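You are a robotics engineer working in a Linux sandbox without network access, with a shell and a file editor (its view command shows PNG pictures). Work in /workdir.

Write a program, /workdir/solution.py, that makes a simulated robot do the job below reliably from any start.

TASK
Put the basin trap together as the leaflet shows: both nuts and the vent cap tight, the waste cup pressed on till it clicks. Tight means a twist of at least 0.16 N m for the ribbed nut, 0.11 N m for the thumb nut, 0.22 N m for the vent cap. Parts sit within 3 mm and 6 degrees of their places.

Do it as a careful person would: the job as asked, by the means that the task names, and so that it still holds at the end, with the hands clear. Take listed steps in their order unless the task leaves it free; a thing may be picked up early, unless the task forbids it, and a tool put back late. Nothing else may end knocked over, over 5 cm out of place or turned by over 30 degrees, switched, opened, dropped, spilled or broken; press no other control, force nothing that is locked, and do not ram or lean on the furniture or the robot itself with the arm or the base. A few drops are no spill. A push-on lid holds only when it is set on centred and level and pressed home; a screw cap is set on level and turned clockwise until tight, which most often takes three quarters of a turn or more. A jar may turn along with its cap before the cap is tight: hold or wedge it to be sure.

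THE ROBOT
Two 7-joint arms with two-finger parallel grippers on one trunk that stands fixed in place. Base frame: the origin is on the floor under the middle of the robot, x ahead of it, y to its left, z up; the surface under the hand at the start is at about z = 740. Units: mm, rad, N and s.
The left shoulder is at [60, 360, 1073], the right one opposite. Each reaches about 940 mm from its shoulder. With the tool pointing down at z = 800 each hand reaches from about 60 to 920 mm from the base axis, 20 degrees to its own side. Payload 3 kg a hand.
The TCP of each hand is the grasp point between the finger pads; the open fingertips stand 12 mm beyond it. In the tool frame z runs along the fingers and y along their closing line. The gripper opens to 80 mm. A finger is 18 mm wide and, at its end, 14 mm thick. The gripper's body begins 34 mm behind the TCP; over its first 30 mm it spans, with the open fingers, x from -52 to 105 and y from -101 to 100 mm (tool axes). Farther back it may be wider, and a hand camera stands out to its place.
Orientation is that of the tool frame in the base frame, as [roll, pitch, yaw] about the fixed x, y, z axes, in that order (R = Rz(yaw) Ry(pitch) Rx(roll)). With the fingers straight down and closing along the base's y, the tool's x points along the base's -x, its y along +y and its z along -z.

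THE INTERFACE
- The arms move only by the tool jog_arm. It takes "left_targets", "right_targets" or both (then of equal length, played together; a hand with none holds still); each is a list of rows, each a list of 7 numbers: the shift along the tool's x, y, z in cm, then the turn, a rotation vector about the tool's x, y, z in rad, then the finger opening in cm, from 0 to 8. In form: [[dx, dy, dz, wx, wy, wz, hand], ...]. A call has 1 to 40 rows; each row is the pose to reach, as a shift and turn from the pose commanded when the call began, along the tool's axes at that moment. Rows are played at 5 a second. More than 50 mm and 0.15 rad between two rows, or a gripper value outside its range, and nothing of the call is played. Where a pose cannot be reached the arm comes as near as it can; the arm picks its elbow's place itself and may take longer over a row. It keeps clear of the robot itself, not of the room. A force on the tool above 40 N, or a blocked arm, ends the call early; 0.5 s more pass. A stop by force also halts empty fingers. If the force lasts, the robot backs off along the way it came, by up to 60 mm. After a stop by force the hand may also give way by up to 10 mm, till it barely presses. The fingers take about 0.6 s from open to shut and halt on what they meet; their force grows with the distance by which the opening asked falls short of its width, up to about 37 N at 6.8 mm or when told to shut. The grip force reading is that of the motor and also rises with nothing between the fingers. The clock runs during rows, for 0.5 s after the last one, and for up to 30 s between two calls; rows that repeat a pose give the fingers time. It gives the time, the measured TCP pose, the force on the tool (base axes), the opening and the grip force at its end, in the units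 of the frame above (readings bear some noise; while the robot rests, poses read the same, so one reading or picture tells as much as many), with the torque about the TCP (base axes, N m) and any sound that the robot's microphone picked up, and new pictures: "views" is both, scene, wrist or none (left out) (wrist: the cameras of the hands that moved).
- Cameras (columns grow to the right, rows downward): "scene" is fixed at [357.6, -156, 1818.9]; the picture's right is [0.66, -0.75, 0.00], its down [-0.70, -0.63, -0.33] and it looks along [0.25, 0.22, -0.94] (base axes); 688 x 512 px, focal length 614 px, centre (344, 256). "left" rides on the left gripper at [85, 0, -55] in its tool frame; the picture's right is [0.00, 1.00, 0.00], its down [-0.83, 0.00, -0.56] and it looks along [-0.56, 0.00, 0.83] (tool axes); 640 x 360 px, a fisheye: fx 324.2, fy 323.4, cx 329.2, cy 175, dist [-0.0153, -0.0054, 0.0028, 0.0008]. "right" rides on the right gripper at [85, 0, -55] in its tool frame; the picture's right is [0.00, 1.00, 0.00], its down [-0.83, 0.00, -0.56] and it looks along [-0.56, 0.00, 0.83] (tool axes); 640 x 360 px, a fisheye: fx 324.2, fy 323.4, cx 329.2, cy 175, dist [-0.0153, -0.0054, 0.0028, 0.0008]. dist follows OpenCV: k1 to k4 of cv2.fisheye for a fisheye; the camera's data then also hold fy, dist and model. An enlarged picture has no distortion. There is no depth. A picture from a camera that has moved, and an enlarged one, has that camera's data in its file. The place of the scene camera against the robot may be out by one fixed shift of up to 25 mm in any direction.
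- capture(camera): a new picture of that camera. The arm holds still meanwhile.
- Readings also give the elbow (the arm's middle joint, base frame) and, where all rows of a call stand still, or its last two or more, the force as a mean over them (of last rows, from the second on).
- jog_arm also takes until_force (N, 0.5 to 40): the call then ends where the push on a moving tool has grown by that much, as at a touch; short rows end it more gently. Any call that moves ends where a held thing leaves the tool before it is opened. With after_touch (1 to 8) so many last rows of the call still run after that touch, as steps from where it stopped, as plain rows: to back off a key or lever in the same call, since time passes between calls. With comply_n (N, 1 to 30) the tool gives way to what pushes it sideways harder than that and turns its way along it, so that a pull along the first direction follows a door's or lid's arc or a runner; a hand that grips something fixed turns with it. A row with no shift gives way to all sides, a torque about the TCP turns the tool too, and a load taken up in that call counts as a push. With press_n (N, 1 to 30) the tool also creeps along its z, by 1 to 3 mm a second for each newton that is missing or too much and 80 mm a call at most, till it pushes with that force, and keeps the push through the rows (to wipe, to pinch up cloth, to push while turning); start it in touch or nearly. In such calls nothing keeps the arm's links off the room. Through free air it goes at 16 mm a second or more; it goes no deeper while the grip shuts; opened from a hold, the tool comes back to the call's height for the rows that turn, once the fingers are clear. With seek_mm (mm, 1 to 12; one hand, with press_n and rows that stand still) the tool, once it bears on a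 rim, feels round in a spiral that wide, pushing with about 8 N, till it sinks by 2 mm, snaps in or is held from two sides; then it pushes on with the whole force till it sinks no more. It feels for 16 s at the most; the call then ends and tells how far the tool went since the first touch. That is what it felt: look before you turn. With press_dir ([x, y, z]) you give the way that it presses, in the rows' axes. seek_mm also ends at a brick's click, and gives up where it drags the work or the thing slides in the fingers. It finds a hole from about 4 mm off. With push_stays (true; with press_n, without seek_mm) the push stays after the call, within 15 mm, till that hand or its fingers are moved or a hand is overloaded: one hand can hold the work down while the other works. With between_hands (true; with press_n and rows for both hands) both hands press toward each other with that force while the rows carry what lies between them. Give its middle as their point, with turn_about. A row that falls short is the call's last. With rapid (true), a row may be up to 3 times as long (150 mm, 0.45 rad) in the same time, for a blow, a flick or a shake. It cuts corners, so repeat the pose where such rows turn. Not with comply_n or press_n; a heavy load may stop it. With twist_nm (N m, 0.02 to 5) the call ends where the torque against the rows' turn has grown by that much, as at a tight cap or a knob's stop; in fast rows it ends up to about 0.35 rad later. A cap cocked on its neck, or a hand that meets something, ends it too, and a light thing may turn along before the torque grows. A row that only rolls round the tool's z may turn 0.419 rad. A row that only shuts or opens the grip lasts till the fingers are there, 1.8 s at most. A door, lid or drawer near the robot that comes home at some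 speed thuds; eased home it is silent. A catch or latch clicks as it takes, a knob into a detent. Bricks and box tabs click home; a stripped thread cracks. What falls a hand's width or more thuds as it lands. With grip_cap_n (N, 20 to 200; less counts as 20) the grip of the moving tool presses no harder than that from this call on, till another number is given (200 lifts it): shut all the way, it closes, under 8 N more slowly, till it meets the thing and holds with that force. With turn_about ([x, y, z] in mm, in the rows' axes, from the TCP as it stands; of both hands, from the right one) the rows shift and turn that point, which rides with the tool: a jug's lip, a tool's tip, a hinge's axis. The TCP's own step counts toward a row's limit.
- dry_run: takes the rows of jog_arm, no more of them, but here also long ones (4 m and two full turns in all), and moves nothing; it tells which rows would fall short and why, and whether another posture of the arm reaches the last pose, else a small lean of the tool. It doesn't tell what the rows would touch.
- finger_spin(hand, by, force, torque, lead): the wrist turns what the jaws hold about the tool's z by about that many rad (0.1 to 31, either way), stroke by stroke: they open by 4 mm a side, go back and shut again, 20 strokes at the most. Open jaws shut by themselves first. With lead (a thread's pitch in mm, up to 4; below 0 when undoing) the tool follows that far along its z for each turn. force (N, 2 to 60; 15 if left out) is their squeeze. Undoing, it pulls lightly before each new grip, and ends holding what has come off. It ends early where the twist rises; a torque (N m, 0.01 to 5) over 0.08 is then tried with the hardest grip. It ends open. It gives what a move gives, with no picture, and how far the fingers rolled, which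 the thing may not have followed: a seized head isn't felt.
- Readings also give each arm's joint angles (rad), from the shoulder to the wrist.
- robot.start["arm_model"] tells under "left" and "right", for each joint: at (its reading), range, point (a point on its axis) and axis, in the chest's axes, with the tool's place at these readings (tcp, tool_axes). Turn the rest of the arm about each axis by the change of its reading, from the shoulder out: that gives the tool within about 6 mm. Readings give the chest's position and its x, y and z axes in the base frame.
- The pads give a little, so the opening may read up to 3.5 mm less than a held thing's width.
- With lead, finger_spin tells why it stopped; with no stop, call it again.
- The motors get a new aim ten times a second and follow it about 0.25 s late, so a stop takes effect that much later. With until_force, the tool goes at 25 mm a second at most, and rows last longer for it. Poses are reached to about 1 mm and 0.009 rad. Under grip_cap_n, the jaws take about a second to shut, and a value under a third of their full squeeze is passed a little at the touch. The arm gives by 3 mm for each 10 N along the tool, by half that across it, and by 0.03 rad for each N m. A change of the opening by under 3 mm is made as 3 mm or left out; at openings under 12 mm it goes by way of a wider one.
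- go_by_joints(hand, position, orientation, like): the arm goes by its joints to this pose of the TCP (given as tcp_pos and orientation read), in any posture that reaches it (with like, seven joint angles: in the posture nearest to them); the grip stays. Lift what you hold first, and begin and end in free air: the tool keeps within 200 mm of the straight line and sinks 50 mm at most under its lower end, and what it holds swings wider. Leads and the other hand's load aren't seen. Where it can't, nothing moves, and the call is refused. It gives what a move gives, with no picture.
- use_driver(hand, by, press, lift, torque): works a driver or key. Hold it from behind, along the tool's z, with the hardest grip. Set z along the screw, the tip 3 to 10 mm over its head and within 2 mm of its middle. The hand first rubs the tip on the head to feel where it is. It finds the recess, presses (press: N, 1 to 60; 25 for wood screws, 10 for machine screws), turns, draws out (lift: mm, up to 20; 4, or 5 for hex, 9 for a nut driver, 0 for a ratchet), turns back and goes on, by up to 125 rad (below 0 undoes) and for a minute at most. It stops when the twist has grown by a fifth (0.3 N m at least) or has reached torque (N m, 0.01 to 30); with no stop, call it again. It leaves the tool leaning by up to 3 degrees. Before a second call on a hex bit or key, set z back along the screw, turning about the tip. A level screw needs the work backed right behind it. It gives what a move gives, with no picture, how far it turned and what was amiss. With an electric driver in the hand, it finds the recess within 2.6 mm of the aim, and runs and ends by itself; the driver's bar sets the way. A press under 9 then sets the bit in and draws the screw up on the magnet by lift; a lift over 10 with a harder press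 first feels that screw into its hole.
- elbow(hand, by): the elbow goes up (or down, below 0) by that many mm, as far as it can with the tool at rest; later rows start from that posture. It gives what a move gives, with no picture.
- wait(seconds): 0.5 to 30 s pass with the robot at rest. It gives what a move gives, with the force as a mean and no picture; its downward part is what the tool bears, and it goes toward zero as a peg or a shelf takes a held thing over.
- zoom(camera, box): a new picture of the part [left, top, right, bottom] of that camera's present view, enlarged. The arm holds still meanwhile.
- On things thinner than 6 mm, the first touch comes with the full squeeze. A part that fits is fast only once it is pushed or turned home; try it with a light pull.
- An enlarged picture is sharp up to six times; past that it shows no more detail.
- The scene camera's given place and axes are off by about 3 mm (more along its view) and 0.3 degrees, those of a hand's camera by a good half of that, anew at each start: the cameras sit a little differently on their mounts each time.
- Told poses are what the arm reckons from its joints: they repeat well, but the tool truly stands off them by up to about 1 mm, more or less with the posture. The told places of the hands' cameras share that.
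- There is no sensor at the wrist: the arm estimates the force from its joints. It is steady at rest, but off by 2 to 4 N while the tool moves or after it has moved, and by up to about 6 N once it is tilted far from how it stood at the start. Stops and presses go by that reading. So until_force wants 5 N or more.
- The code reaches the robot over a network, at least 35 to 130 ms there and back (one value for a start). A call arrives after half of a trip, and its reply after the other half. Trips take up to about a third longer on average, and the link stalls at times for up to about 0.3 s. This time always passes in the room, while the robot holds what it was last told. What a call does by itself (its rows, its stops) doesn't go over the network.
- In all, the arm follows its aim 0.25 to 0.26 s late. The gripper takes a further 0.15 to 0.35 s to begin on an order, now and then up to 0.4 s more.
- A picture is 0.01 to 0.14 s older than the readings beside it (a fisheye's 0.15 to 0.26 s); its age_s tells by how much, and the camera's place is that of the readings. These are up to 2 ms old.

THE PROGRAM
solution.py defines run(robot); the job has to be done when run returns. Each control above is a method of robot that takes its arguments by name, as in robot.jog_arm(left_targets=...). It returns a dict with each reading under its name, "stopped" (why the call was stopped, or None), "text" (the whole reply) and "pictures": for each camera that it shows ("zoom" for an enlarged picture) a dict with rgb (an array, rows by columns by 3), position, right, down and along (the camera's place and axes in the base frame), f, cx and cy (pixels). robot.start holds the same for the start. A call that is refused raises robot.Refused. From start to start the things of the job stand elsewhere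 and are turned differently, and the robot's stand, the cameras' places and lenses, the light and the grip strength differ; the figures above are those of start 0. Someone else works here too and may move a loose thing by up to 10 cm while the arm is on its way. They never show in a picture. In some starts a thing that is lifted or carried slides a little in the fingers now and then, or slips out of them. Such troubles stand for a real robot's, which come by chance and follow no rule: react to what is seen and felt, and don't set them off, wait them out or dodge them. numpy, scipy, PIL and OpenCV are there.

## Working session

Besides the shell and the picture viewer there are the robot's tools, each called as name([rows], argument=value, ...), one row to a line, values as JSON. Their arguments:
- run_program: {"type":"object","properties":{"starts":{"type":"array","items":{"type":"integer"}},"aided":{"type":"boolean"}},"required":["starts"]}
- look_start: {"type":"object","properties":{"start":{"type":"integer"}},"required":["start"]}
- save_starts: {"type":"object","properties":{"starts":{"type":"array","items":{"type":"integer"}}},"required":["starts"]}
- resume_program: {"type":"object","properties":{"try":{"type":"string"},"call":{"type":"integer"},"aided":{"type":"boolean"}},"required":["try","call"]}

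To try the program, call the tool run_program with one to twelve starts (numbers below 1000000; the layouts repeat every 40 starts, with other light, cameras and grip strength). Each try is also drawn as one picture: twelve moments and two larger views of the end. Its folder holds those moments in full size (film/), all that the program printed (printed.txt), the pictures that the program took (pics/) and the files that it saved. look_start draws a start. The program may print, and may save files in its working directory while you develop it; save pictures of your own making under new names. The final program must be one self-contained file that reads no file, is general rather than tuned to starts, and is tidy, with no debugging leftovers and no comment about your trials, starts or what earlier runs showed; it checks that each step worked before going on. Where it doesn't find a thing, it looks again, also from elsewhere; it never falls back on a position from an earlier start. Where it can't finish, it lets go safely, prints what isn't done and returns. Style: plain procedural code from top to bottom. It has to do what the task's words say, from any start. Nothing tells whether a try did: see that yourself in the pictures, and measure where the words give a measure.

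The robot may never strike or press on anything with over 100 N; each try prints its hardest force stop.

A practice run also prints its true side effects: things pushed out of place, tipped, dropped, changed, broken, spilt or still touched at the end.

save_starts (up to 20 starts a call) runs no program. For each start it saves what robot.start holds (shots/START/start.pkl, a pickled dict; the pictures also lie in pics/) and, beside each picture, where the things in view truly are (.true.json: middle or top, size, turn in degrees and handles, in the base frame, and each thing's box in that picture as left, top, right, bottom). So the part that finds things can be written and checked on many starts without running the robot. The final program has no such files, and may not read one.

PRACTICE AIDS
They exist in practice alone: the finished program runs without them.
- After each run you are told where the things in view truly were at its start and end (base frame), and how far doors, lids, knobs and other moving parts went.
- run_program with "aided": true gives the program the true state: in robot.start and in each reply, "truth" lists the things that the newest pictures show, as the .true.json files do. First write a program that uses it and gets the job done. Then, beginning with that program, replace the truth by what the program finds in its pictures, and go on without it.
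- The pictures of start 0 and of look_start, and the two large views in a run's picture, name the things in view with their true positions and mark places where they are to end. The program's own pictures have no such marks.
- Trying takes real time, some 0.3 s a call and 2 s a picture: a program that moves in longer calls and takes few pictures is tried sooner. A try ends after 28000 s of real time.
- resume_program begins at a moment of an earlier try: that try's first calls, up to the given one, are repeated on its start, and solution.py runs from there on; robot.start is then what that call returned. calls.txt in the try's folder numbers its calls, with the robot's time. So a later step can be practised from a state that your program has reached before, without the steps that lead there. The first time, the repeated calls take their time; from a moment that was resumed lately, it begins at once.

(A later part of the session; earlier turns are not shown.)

```bash
cd /workdir; ls; wc -l src/*; ls runs | tail -20
```

```text
__pycache__
data
dev
pics
runs
shots
solution.py
src
start0
  200 src/10_shapes.py
  151 src/20_fit.py
  186 src/30_motion.py
  225 src/40_survey.py
  231 src/50_reach.py
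  121 src/60_look.py
   88 src/65_search.py
  410 src/70_take.py
  287 src/80_mount.py
 1899 total
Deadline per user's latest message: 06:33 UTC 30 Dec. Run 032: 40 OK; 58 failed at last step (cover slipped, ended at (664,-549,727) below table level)
Cover landing on edge can SINK into the table slab (centre z 724-738, creeps 1 mm/s) - seen twice (025, 032_58). Thumb on layout 18 rolls only ~1 rad/stroke -> needs >4 finger_spin calls.
dev/x_drop.py = drop-recovery harness (new API): dev/rs.sh TRY CALL < dev/x_drop.py, edit PLAN at top.
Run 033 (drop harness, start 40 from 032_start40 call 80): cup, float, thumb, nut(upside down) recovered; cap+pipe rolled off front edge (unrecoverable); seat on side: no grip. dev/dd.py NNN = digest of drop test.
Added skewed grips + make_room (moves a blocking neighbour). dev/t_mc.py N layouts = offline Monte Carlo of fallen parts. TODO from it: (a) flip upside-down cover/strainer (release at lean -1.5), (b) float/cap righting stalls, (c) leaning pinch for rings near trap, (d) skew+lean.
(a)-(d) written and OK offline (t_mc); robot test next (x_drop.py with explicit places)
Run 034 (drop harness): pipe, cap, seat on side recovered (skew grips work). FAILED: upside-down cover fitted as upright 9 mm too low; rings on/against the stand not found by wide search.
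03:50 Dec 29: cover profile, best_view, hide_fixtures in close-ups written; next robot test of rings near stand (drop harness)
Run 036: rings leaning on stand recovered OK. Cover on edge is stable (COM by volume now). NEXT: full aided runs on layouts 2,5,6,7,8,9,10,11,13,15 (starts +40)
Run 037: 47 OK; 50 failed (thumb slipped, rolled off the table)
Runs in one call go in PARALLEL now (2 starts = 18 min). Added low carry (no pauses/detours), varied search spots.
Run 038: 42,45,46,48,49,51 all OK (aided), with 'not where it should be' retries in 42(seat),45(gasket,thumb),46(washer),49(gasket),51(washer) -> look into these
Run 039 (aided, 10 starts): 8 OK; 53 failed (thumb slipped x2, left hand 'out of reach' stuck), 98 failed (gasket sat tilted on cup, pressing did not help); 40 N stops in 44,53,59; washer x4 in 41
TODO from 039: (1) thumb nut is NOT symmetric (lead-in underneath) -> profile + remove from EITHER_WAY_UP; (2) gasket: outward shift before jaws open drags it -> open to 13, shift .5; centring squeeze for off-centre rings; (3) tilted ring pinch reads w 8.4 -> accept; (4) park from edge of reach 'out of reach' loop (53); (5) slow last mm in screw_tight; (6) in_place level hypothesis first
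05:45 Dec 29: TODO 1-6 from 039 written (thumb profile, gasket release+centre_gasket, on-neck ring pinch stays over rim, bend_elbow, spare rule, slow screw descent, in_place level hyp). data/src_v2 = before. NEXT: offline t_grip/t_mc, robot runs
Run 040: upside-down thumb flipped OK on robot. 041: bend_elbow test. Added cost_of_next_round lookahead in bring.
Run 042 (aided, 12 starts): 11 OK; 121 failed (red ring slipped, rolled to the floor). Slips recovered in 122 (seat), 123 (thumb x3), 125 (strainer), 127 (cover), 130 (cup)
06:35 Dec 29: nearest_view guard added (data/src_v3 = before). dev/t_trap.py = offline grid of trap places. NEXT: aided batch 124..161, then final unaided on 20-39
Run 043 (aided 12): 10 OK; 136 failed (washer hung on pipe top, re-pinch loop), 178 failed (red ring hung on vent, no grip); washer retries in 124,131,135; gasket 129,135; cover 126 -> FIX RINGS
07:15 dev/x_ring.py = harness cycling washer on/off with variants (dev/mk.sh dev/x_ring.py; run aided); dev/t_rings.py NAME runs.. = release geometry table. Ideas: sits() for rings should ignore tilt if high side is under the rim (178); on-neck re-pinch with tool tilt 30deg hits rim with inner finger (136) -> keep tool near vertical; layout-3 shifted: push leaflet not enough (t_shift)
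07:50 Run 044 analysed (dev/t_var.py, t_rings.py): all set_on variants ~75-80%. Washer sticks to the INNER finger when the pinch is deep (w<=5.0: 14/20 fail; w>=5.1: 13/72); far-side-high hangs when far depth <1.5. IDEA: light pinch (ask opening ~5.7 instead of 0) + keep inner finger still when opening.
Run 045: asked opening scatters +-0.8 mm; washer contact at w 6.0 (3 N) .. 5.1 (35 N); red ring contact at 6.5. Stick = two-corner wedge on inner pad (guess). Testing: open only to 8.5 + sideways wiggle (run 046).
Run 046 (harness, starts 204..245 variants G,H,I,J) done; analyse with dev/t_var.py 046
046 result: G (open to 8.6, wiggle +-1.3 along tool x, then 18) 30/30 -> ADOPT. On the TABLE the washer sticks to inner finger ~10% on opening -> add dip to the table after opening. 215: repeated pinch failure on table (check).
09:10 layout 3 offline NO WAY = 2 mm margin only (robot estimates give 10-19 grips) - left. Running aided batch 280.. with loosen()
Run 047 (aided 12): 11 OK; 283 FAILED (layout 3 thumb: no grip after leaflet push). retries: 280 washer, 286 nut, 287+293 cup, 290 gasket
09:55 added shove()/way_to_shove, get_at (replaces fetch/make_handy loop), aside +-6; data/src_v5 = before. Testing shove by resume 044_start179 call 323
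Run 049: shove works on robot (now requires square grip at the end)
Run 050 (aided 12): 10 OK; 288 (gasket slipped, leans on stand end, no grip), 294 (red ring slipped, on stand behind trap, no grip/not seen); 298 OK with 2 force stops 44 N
047_start286
047_start287
047_start289
047_start290
047_start293
047_start297
048_start179
049_start179
050_start288
050_start291
050_start292
050_start294
050_start295
050_start296
050_start298
050_start299
050_start320
050_start323
050_start333
050_start363
```

```bash
cd /workdir; cat src/10_shapes* src/20_fit* 
```

```text
"""Puts the basin trap together as the leaflet shows. Units: mm, rad, N."""
from collections import namedtuple

import cv2
import numpy as np
from scipy.optimize import least_squares, linear_sum_assignment
from scipy.spatial.transform import Rotation

UP = np.array([0.0, 0.0, 1.0])
TABLE = 740.0
CHANCE = np.random.default_rng(0)


# ---------------------------------------------------------------- the parts

def ring_profile(inner, outer, height, inner_bevel, outer_bevel):
    a, b = inner_bevel, outer_bevel
    return [(inner + a, 0), (outer - b, 0), (outer, b), (outer, height - b), (outer - b, height),
            (inner + a, height), (inner, height - a), (inner, a)]


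# Every part is round. Its half section is a list of (radius, height over its foot).
# The two necks of the trap body count their heights from their rims.
PROFILE = {
    'pipe': [(13.35, 0), (15, 0), (15.95, 1), (15.95, 56.1), (16, 56.1), (16, 62), (15.95, 62), (15.95, 84),
             (15, 85), (13.35, 85)],
    'washer': ring_profile(16.5, 20.65, 8, 1.0, 0.8),
    'nut': [(22.7, 0), (25.9, 0), (25.9, 23.8), (24.7, 25), (16.75, 25), (16.75, 22.5), (21.4, 22.5), (21.4, 1.3)],
    'ring': ring_profile(18.55, 23.4, 5, 1.3, 1.3),
    'seat': [(0, 0), (10.8, 0), (12, 1.2), (12, 14.3), (15.95, 14.3), (15.95, 22), (14.95, 23), (9.65, 23), (8.45, 21.8),
             (8.45, 3), (0, 3)],
    'float': [(0, 0), (7.1, 0), (8, 0.9), (8, 15), (7.1, 15.9), (6, 15.9), (6, 31.8), (5.15, 32.7), (0, 32.7)],
    'cap': [(19.65, 0), (22.75, 0), (22.75, 39.5), (21.5, 40.8), (0, 40.8), (0, 38), (18.4, 38), (18.4, 1.25)],
    'cup': [(16.5, 0), (20.4, 0), (20.4, 35.8), (28.3, 35.8), (28.3, 39.2), (20.4, 39.2), (20.4, 43.3), (19.4, 44.3),
            (17.35, 44.3), (17.35, 26), (4.5, 26), (4.5, 42.7), (3, 42.7), (3, 66.5), (2, 67.5), (0, 67.5), (0, 22),
            (16.5, 22)],
    'gasket': ring_profile(20.9, 28.3, 6, 1.0, 0.4),
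    'strainer': [(3.6, 0), (28.3, 0), (28.3, 2), (27.3, 3), (8, 3), (8, 11), (3.6, 11)],
    'thumb': [(4.35, 0), (11.85, 0), (12.35, 0.6), (12.35, 11), (11.35, 12), (3.7, 12), (3.35, 11.65), (3.35, 1)],
    'cover': [(15, 0), (16.4, 0), (17.15, 0.8), (17.15, 11.6), (26.9, 11.6), (26.9, 16.25), (18, 18.8), (9, 20.4), (0, 21),
              (0, 11.6), (13.5, 11.6), (13.5, 1.5)],
    'inlet': [(16.4, -40), (20.85, -40), (20.85, -1), (19.85, 0), (17.9, 0), (16.4, -1.5)],
    'vent': [(12.5, -45), (20.85, -45), (20.85, -22), (23.35, -22), (23.35, -18), (17.95, -18), (17.95, -1.2),
             (16.75, 0), (13.7, 0), (12.5, -1.2)],
}
RADIUS = {name: max(r for r, z in section) for name, section in PROFILE.items()}
BORE = {name: min(r for r, z in section) for name, section in PROFILE.items()}
HEIGHT = {name: max(z for r, z in section) for name, section in PROFILE.items()}
RINGS = ('washer', 'ring', 'gasket')
TITLE = {'pipe': 'inlet pipe', 'washer': 'blue washer', 'nut': 'ribbed nut', 'ring': 'red ring', 'seat': 'valve seat',
         'float': 'valve float', 'cap': 'vent cap', 'cup': 'waste cup', 'gasket': 'black gasket', 'strainer': 'strainer',
         'thumb': 'thumb nut', 'cover': 'drain cover', 'inlet': 'inlet neck', 'vent': 'vent neck'}

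# The leaflet's steps in their order. Each gives the part's neck and what it is aimed at, then three heights of its
# foot over the neck's rim: where it is clear of everything, where the hand brings it, and where it ends.
Step = namedtuple('Step', 'neck guide clear set_on home')
STEPS = {
    'pipe': Step('inlet', 'inlet', 0, -30.5, -30.5),
    'washer': Step('inlet', 'pipe', 54.5, 52.5, 0),
    'nut': Step('inlet', 'pipe', 54.5, -4.5, -13.5),
    'ring': Step('vent', 'vent', 0, -1.2, -18),
    'seat': Step('vent', 'vent', 0, -14.3, -14.3),
    'float': Step('vent', 'seat', 8.7, -11.5, -11),
    'cap': Step('vent', 'seat', 22.5, -2.4, -12),
    'cup': Step('inlet', 'pipe', 54.5, 36.4, 35.1),
    'gasket': Step('inlet', 'cup', 102.6, 78, 74.3),
    'strainer': Step('inlet', 'cup', 102.6, 80.4, 80.4),
    'thumb': Step('inlet', 'cup', 102.6, 96.7, 91.8),
    'cover': Step('inlet', 'thumb', 104, 92, 92),
}
# The height of the fingertips over a part's foot and the opening that the jaws then read. Rings are held by their wall.
GRIP = {'pipe': (62, 31.2), 'washer': (1.6, 5), 'nut': (17, 50.7), 'ring': (1.4, 5.5), 'seat': (15.5, 31.2),
        'float': (22, 10.6), 'cap': (22, 45.5), 'cup': (28, 55.6), 'gasket': (1.4, 7.8), 'strainer': (4, 14.8),
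        'thumb': (2.2, 23.6), 'cover': (5, 52.4)}
# A part that has fallen over is gripped where it is widest, so far over its foot.
WAIST = {'pipe': 60, 'nut': 15, 'seat': 18, 'float': 14, 'cap': 22, 'cup': 37.5, 'strainer': 3, 'thumb': 9, 'cover': 13.5}
# The twist to which the threads are turned (N m), well over what counts as tight, and their pitch.
THREADS = {'nut': (0.3, 3), 'cap': (0.36, 3), 'thumb': (0.2, 1)}
# A ring is tipped by so much as it goes on, so that its far side hooks over first.
HOOK = {'washer': 0.11, 'ring': 0.11, 'gasket': 0.0}
# The jaws open so far to let go of a ring.
RELEASE = {'washer': 18, 'ring': 17, 'gasket': 13}
FINGERTIP = 12.3
PALM = 34.0


def steps_before(name):
    return list(STEPS)[:list(STEPS).index(name)]


# ---------------------------------------------------------------- geometry

def unit(v):
    return v / np.maximum(np.linalg.norm(v, axis=-1, keepdims=True), 1e-9)


def turn(vector):
    return Rotation.from_rotvec(vector).as_matrix()


def angle_between(a, b):
    return float(np.arccos(np.clip(a @ b, -1, 1)))


def swing(a, b):
    """The shortest turn that takes the direction a to b."""
    normal = np.cross(a, b)
    if np.linalg.norm(normal) < 1e-6:
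        normal = np.cross(a, [0.6, 0.8, 0.0])
    return turn(unit(normal) * angle_between(a, b))


def circle(radius, height, count):
    a = (np.arange(count) + 0.5) * 2 * np.pi / count
    return np.c_[radius * np.cos(a), radius * np.sin(a), np.full(count, float(height))]


def hull_points(name, foot, axis, above=-99):
    """Points on the rims of a part that stands with its foot and axis as given."""
    local = np.vstack([circle(r, max(z, above), 20) for r, z in PROFILE[name]])
    return foot + local @ swing(UP, axis).T


def skin(name):
    """Circles on a part's surface, about a millimetre apart."""
    section = np.array(PROFILE[name], float)
    return np.array([circle(*(a + (b - a) * s), 20) for a, b in zip(section, np.roll(section, -1, 0))
                     for s in np.arange(0, 1, 1 / np.ceil(np.linalg.norm(b - a)))])


SKIN = {name: skin(name) for name in PROFILE}


def resting_tilts(name):
    """For each degree of tilt, the tilt (rad) at which a part comes to rest when it is let go so on the table."""
    rims, tilts = SKIN[name][:, 0], np.radians(np.arange(181))
    radii = np.hypot(rims[:, 0], rims[:, 1])
    moments = cv2.moments(np.float32(PROFILE[name]))
    middle = moments['m11'] / moments['m10']
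    height = (np.outer(np.sin(tilts), radii) + np.outer(np.cos(tilts), middle - rims[:, 2])).max(1)
    lower = np.array([max(k - 3, 0) + height[max(k - 3, 0):k + 4].argmin() for k in range(181)])
    for _ in range(7):
        lower = lower[lower]
    return tilts[lower]


RESTS = {name: resting_tilts(name) for name in STEPS}


def tilt_of(axis):
    return angle_between(axis, UP)


def upright(axis):
    return tilt_of(axis) < 0.15


def on_its_side(axis):
    return np.hypot(*axis[:2]) > 0.15


def level(axis):
    return abs(axis[2]) > np.cos(0.04)


def leaning(tilt, towards):
    """The axis of a part that is tilted so far in this direction."""
    return np.array([np.sin(tilt) * np.cos(towards), np.sin(tilt) * np.sin(towards), np.cos(tilt)])


def middle_of(name, foot, axis):
    return foot + axis * HEIGHT[name] / 2


def laid(name, place, axis):
    """The foot of a part with this axis that lies on the level of a place, with its middle over it."""
    foot = place - axis * HEIGHT[name] / 2
    return foot + UP * (place[2] - hull_points(name, foot, axis)[:, 2].min())


def project(picture, points):
    """The pixels at which a picture shows points of the base frame."""
    d = (points - picture['position']) @ np.array([picture['right'], picture['down'], picture['along']]).T
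    x, y, z = d[..., 0], d[..., 1], d[..., 2]
    if picture.get('model') == 'fisheye':
        r = np.maximum(np.hypot(x, y), 1e-6)
        t = np.arctan2(r, z)
        scale = t * np.polyval([*picture['dist'][::-1], 1], t * t) / r
    else:
        scale = 1 / np.maximum(z, 1e-3)
    return np.stack([picture['cx'] - 0.5 + picture['f'] * x * scale,
                     picture['cy'] - 0.5 + picture.get('fy', picture['f']) * y * scale], -1)


def paint_hull(mask, picture, points):
    if ((points - picture['position']) @ picture['along']).min() > 1 or picture.get('model') == 'fisheye':
        pixels = np.clip(project(picture, points), -5000, 5000).round().astype(np.int32)
        cv2.fillConvexPoly(mask, cv2.convexHull(pixels), 1)


# ---------------------------------------------------------------- measuring a part by its edges

# A measured pose, the share of the part's outline that lies on edges of the picture, and how much more of all its
# edges is borne out than not.
Fit = namedtuple('Fit', 'foot axis share support')


def in_sight(points, eye, stack):
    """Which points are seen from eye past a stack of parts, each given by its name and the height of its foot."""
    section = np.zeros((3200, 320), np.uint8)
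    for name, height in stack:
        cv2.fillPoly(section, [np.round((np.array(PROFILE[name]) + [0, height + 160]) * 10).astype(np.int32)], 1)
    section = cv2.erode(section, np.ones((3, 3), np.uint8))
    rays = points[:, None] + unit(eye - points)[:, None] * np.geomspace(0.3, 90, 160)[:, None]
    rows = np.clip((rays[..., 2] + 160.05) * 10, 0, 3199).astype(int)
    columns = np.clip((np.hypot(rays[..., 0], rays[..., 1]) + 0.05) * 10, 0, 319).astype(int)
    return ~section[rows, columns].any(1)


def visible_edges(name, eye, above, stack):
    """Points, tangents and weights of the edges seen from eye, in the part's frame. Outlines weigh 1, creases less."""
    section = np.array(PROFILE[name], float)
    points, tangents, weights = [], [], []
    for i, (r, z) in enumerate(section):
        r_next, z_next = section[(i + 1) % len(section)]
        sides = unit(np.array([section[i] - section[i - 1], [r_next - r, z_next - z]]))
        if r > 1 and sides[0] @ sides[1] < 0.95:
            radial = circle(1, 0, int(24 + 2.5 * r))
            rim = radial * r + UP * z
            facing = [((radial * dz - UP * dr) * (eye - rim)).sum(1) > 0 for dr, dz in sides]
            convex = sides[0, 0] * sides[1, 1] > sides[0, 1] * sides[1, 0]
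            keep = facing[0] | facing[1] if convex else facing[0] & facing[1]
            points.append(rim[keep])
            tangents.append(np.cross(UP, radial)[keep])
            weights.append(np.where(facing[0] ^ facing[1], 1.0, 0.4 if convex else 0.15)[keep])
        if r > 1 and r_next == r and z_next - z > 4 and np.hypot(*eye[:2]) > r + 1:
            heights = np.arange(z + 1, z_next - 0.5, 1.5)
            for sign in (-1, 1):
                a = np.arctan2(eye[1], eye[0]) + sign * np.arccos(r / np.hypot(*eye[:2]))
                points.append([r * np.cos(a), r * np.sin(a), 0] + np.outer(heights, UP))
                tangents.append(np.tile(UP, (len(heights), 1)))
                weights.append(np.full(len(heights), 0.15 if name in ('nut', 'cap', 'thumb', 'inlet', 'vent') else 1.0))
    points, tangents, weights = np.vstack(points), np.vstack(tangents), np.concatenate(weights)
    keep = in_sight(points, eye, [(name, 0), *stack]) & (points[:, 2] >= above)
    return points[keep], tangents[keep], weights[keep]


def edge_maps(rgb):
    """The smoothed picture; for twelve directions, how clearly each pixel lies on an edge across it (0 to 1); the grain."""
    smooth = cv2.GaussianBlur(np.sqrt(rgb.astype(np.float32)) * 16, (0, 0), 1.1)
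    gx, gy = cv2.Sobel(smooth, -1, 1, 0) / 8, cv2.Sobel(smooth, -1, 0, 1) / 8
    xx, xy, yy = (cv2.GaussianBlur(m.sum(2), (0, 0), 0.8) for m in (gx * gx, gx * gy, gy * gy))
    grain = float(np.median(np.sqrt(xx + yy)))
    across = [np.sqrt(np.abs(xx * c * c + 2 * xy * c * s + yy * s * s))
              for c, s in ((float(np.cos(a)), float(np.sin(a))) for a in np.arange(12) * np.pi / 12)]
    clear = [np.maximum(across[k] - across[(k + 6) % 12] - 0.6 * grain, 0) for k in range(12)]
    return smooth, [m / (m + 1.0 + grain) for m in clear], grain


def spread_maps(maps, width):
    """The edge maps with their edges widened by so many pixels, and how many times smaller they are made."""
    shrink = max(1, int(width / 1.5))
    size = 2 * int(width * 0.6) + 1
    wide = [cv2.dilate(m, np.ones((size, size), np.uint8))[::shrink, ::shrink] for m in maps]
    return np.array([np.pad(cv2.GaussianBlur(m, (0, 0), 0.6 * width / shrink), 1) for m in wide]), shrink


def fit_part(picture, name, foot, axis=UP, sideways=6.0, depth=4.0, tilt=0.0, above=-12, stack=()):
    """Lays a part's edges over those of an enlarged picture, searching so far round the given pose."""
    if 'edges' not in picture:
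        picture['edges'] = edge_maps(picture['rgb'])
    smooth, maps, grain = picture['edges']
    hidden = np.pad(picture['hidden'][3:-3, 3:-3], 3, constant_values=1)
    limit = np.array(hidden.shape[::-1]) - 1
    frame = swing(UP, axis)
    top = foot + axis * HEIGHT[name]
    sight = swing(UP, unit(top - picture['position']))
    px_per_mm = picture['f'] / ((top - picture['position']) @ picture['along'])
    span = np.array([sideways, sideways, depth, tilt, tilt])
    lever = max(RADIUS[name], 0.5 * (HEIGHT[name] - max(above, 0)))
    per_mm = np.array([1, 1, np.linalg.norm(top - picture['position']) / lever, 1.5 / lever, 1.5 / lever])

    def poses(x):
        return top + x[:, :3] @ sight.T, frame @ turn(np.c_[x[:, 3:], np.zeros(len(x))])

    def pixels(x, points):
        tops, frames = poses(x)
        return project(picture, tops[:, None] + (points - UP * HEIGHT[name]) @ frames.transpose(0, 2, 1))

    def edges(x):
        tops, frames = poses(x[None])
        eye = (picture['position'] - tops[0]) @ frames[0] + UP * HEIGHT[name]
        points, tangents, weights = visible_edges(name, eye, above, stack)
        at = pixels(x[None], points)[0]
        normals = unit(pixels(x[None], points + 0.1 * tangents)[0] - at)[:, ::-1] * [1, -1]
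        u, v = np.clip(at.round(), 0, limit).astype(int).T
        keep = hidden[v, u] == 0
        return points[keep], normals[keep], weights[keep]

    def scores(x, seen, spread):
        (points, normals, weights), (wide, shrink) = seen, spread
        bins = np.round(np.arctan2(normals[:, 1], normals[:, 0]) * 12 / np.pi).astype(int) % 12
        at = np.clip(pixels(x, points) / shrink + 1.5, 0, np.array(wide.shape[:0:-1]) - 1).astype(int)
        return wide[bins, at[..., 1], at[..., 0]] @ weights / max(weights.sum(), 1)

    def snap(x, seen, reach):
        points, normals, weights = seen
        at = pixels(x[None], points)[0]
        steps = np.arange(-reach - 1.5, reach + 1.6, 0.5)
        line = (at[:, None] + normals[:, None] * steps[:, None]).astype(np.float32)
        along = normals[:, None, ::-1].astype(np.float32) * np.float32([1, -1])
        colours = sum(cv2.remap(smooth, line + k * along, None, cv2.INTER_LINEAR) for k in (-4, -2, 0, 2, 4)) / 5
        slope = np.linalg.norm(colours[:, 4:] - colours[:, :-4], axis=2) / 2
        before, here, after = slope[:, :-2], slope[:, 1:-1], slope[:, 2:]
        peaks = np.where((here >= before) & (here > after), here, 0)
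        pick = np.arange(len(at)), (peaks * np.exp(-(steps[3:-3] / reach) ** 2)).argmax(1)
        shift = steps[3:-3][pick[1]] + 0.25 * (after - before)[pick] / np.maximum((2 * here - before - after)[pick], 1e-6)
        clear = np.clip(peaks[pick] / (0.5 + grain) - 0.7, 0, 1)
        return at + normals * np.where(clear > 0, shift, 0)[:, None], clear

    random = np.random.default_rng(0)
    cloud = random.uniform(-1, 1, (2500, 5)) * span * random.choice([0.3, 1, 1], (2500, 5))
    best = np.zeros(5)
    for blur in (1.6, 0.8, 0.4, 0.2, 0.1):
        if blur > 0.4 and (span / per_mm).max() < 3 * blur:
            continue
        spread = spread_maps(maps, max(blur * px_per_mm, 1.0))
        for _ in range(3):
            seen = edges(best)
            if len(seen[0]) < 15:
                return Fit(foot, axis, 0.0, -99.0)
            leaders = cloud[np.argsort(-scores(cloud, seen, spread))[:30]]
            best = leaders[0]
            noise = random.normal(0, 1, (600, 5)) * np.minimum(blur * per_mm, span / 2)
            noise *= random.choice([0.3, 0.7, 1.5], (600, 1))
            cloud = np.clip(np.vstack([leaders, np.tile(leaders, (20, 1)) + noise]), -1.2 * span, 1.2 * span)
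    seen = points, normals, weights = edges(best)
    if len(points) < 15:
        return Fit(foot, axis, 0.0, -99.0)
    for reach in (2.5, 2.0, 1.5):
        found, clear = snap(best, seen, reach)

        def misses(y):
            return np.r_[((pixels((y * span)[None], points)[0] - found) * normals).sum(1) * np.sqrt(weights) * clear, y]

        best = least_squares(misses, best / np.maximum(span, 1e-9), loss='soft_l1', f_scale=0.5).x * span
    tops, frames = poses(best[None])
    axis, clear = frames[0][:, 2], snap(best, seen, 2.0)[1]
    return Fit(tops[0] - axis * HEIGHT[name], axis, np.average(clear, weights=weights ** 3), weights @ (clear - 0.6))
```

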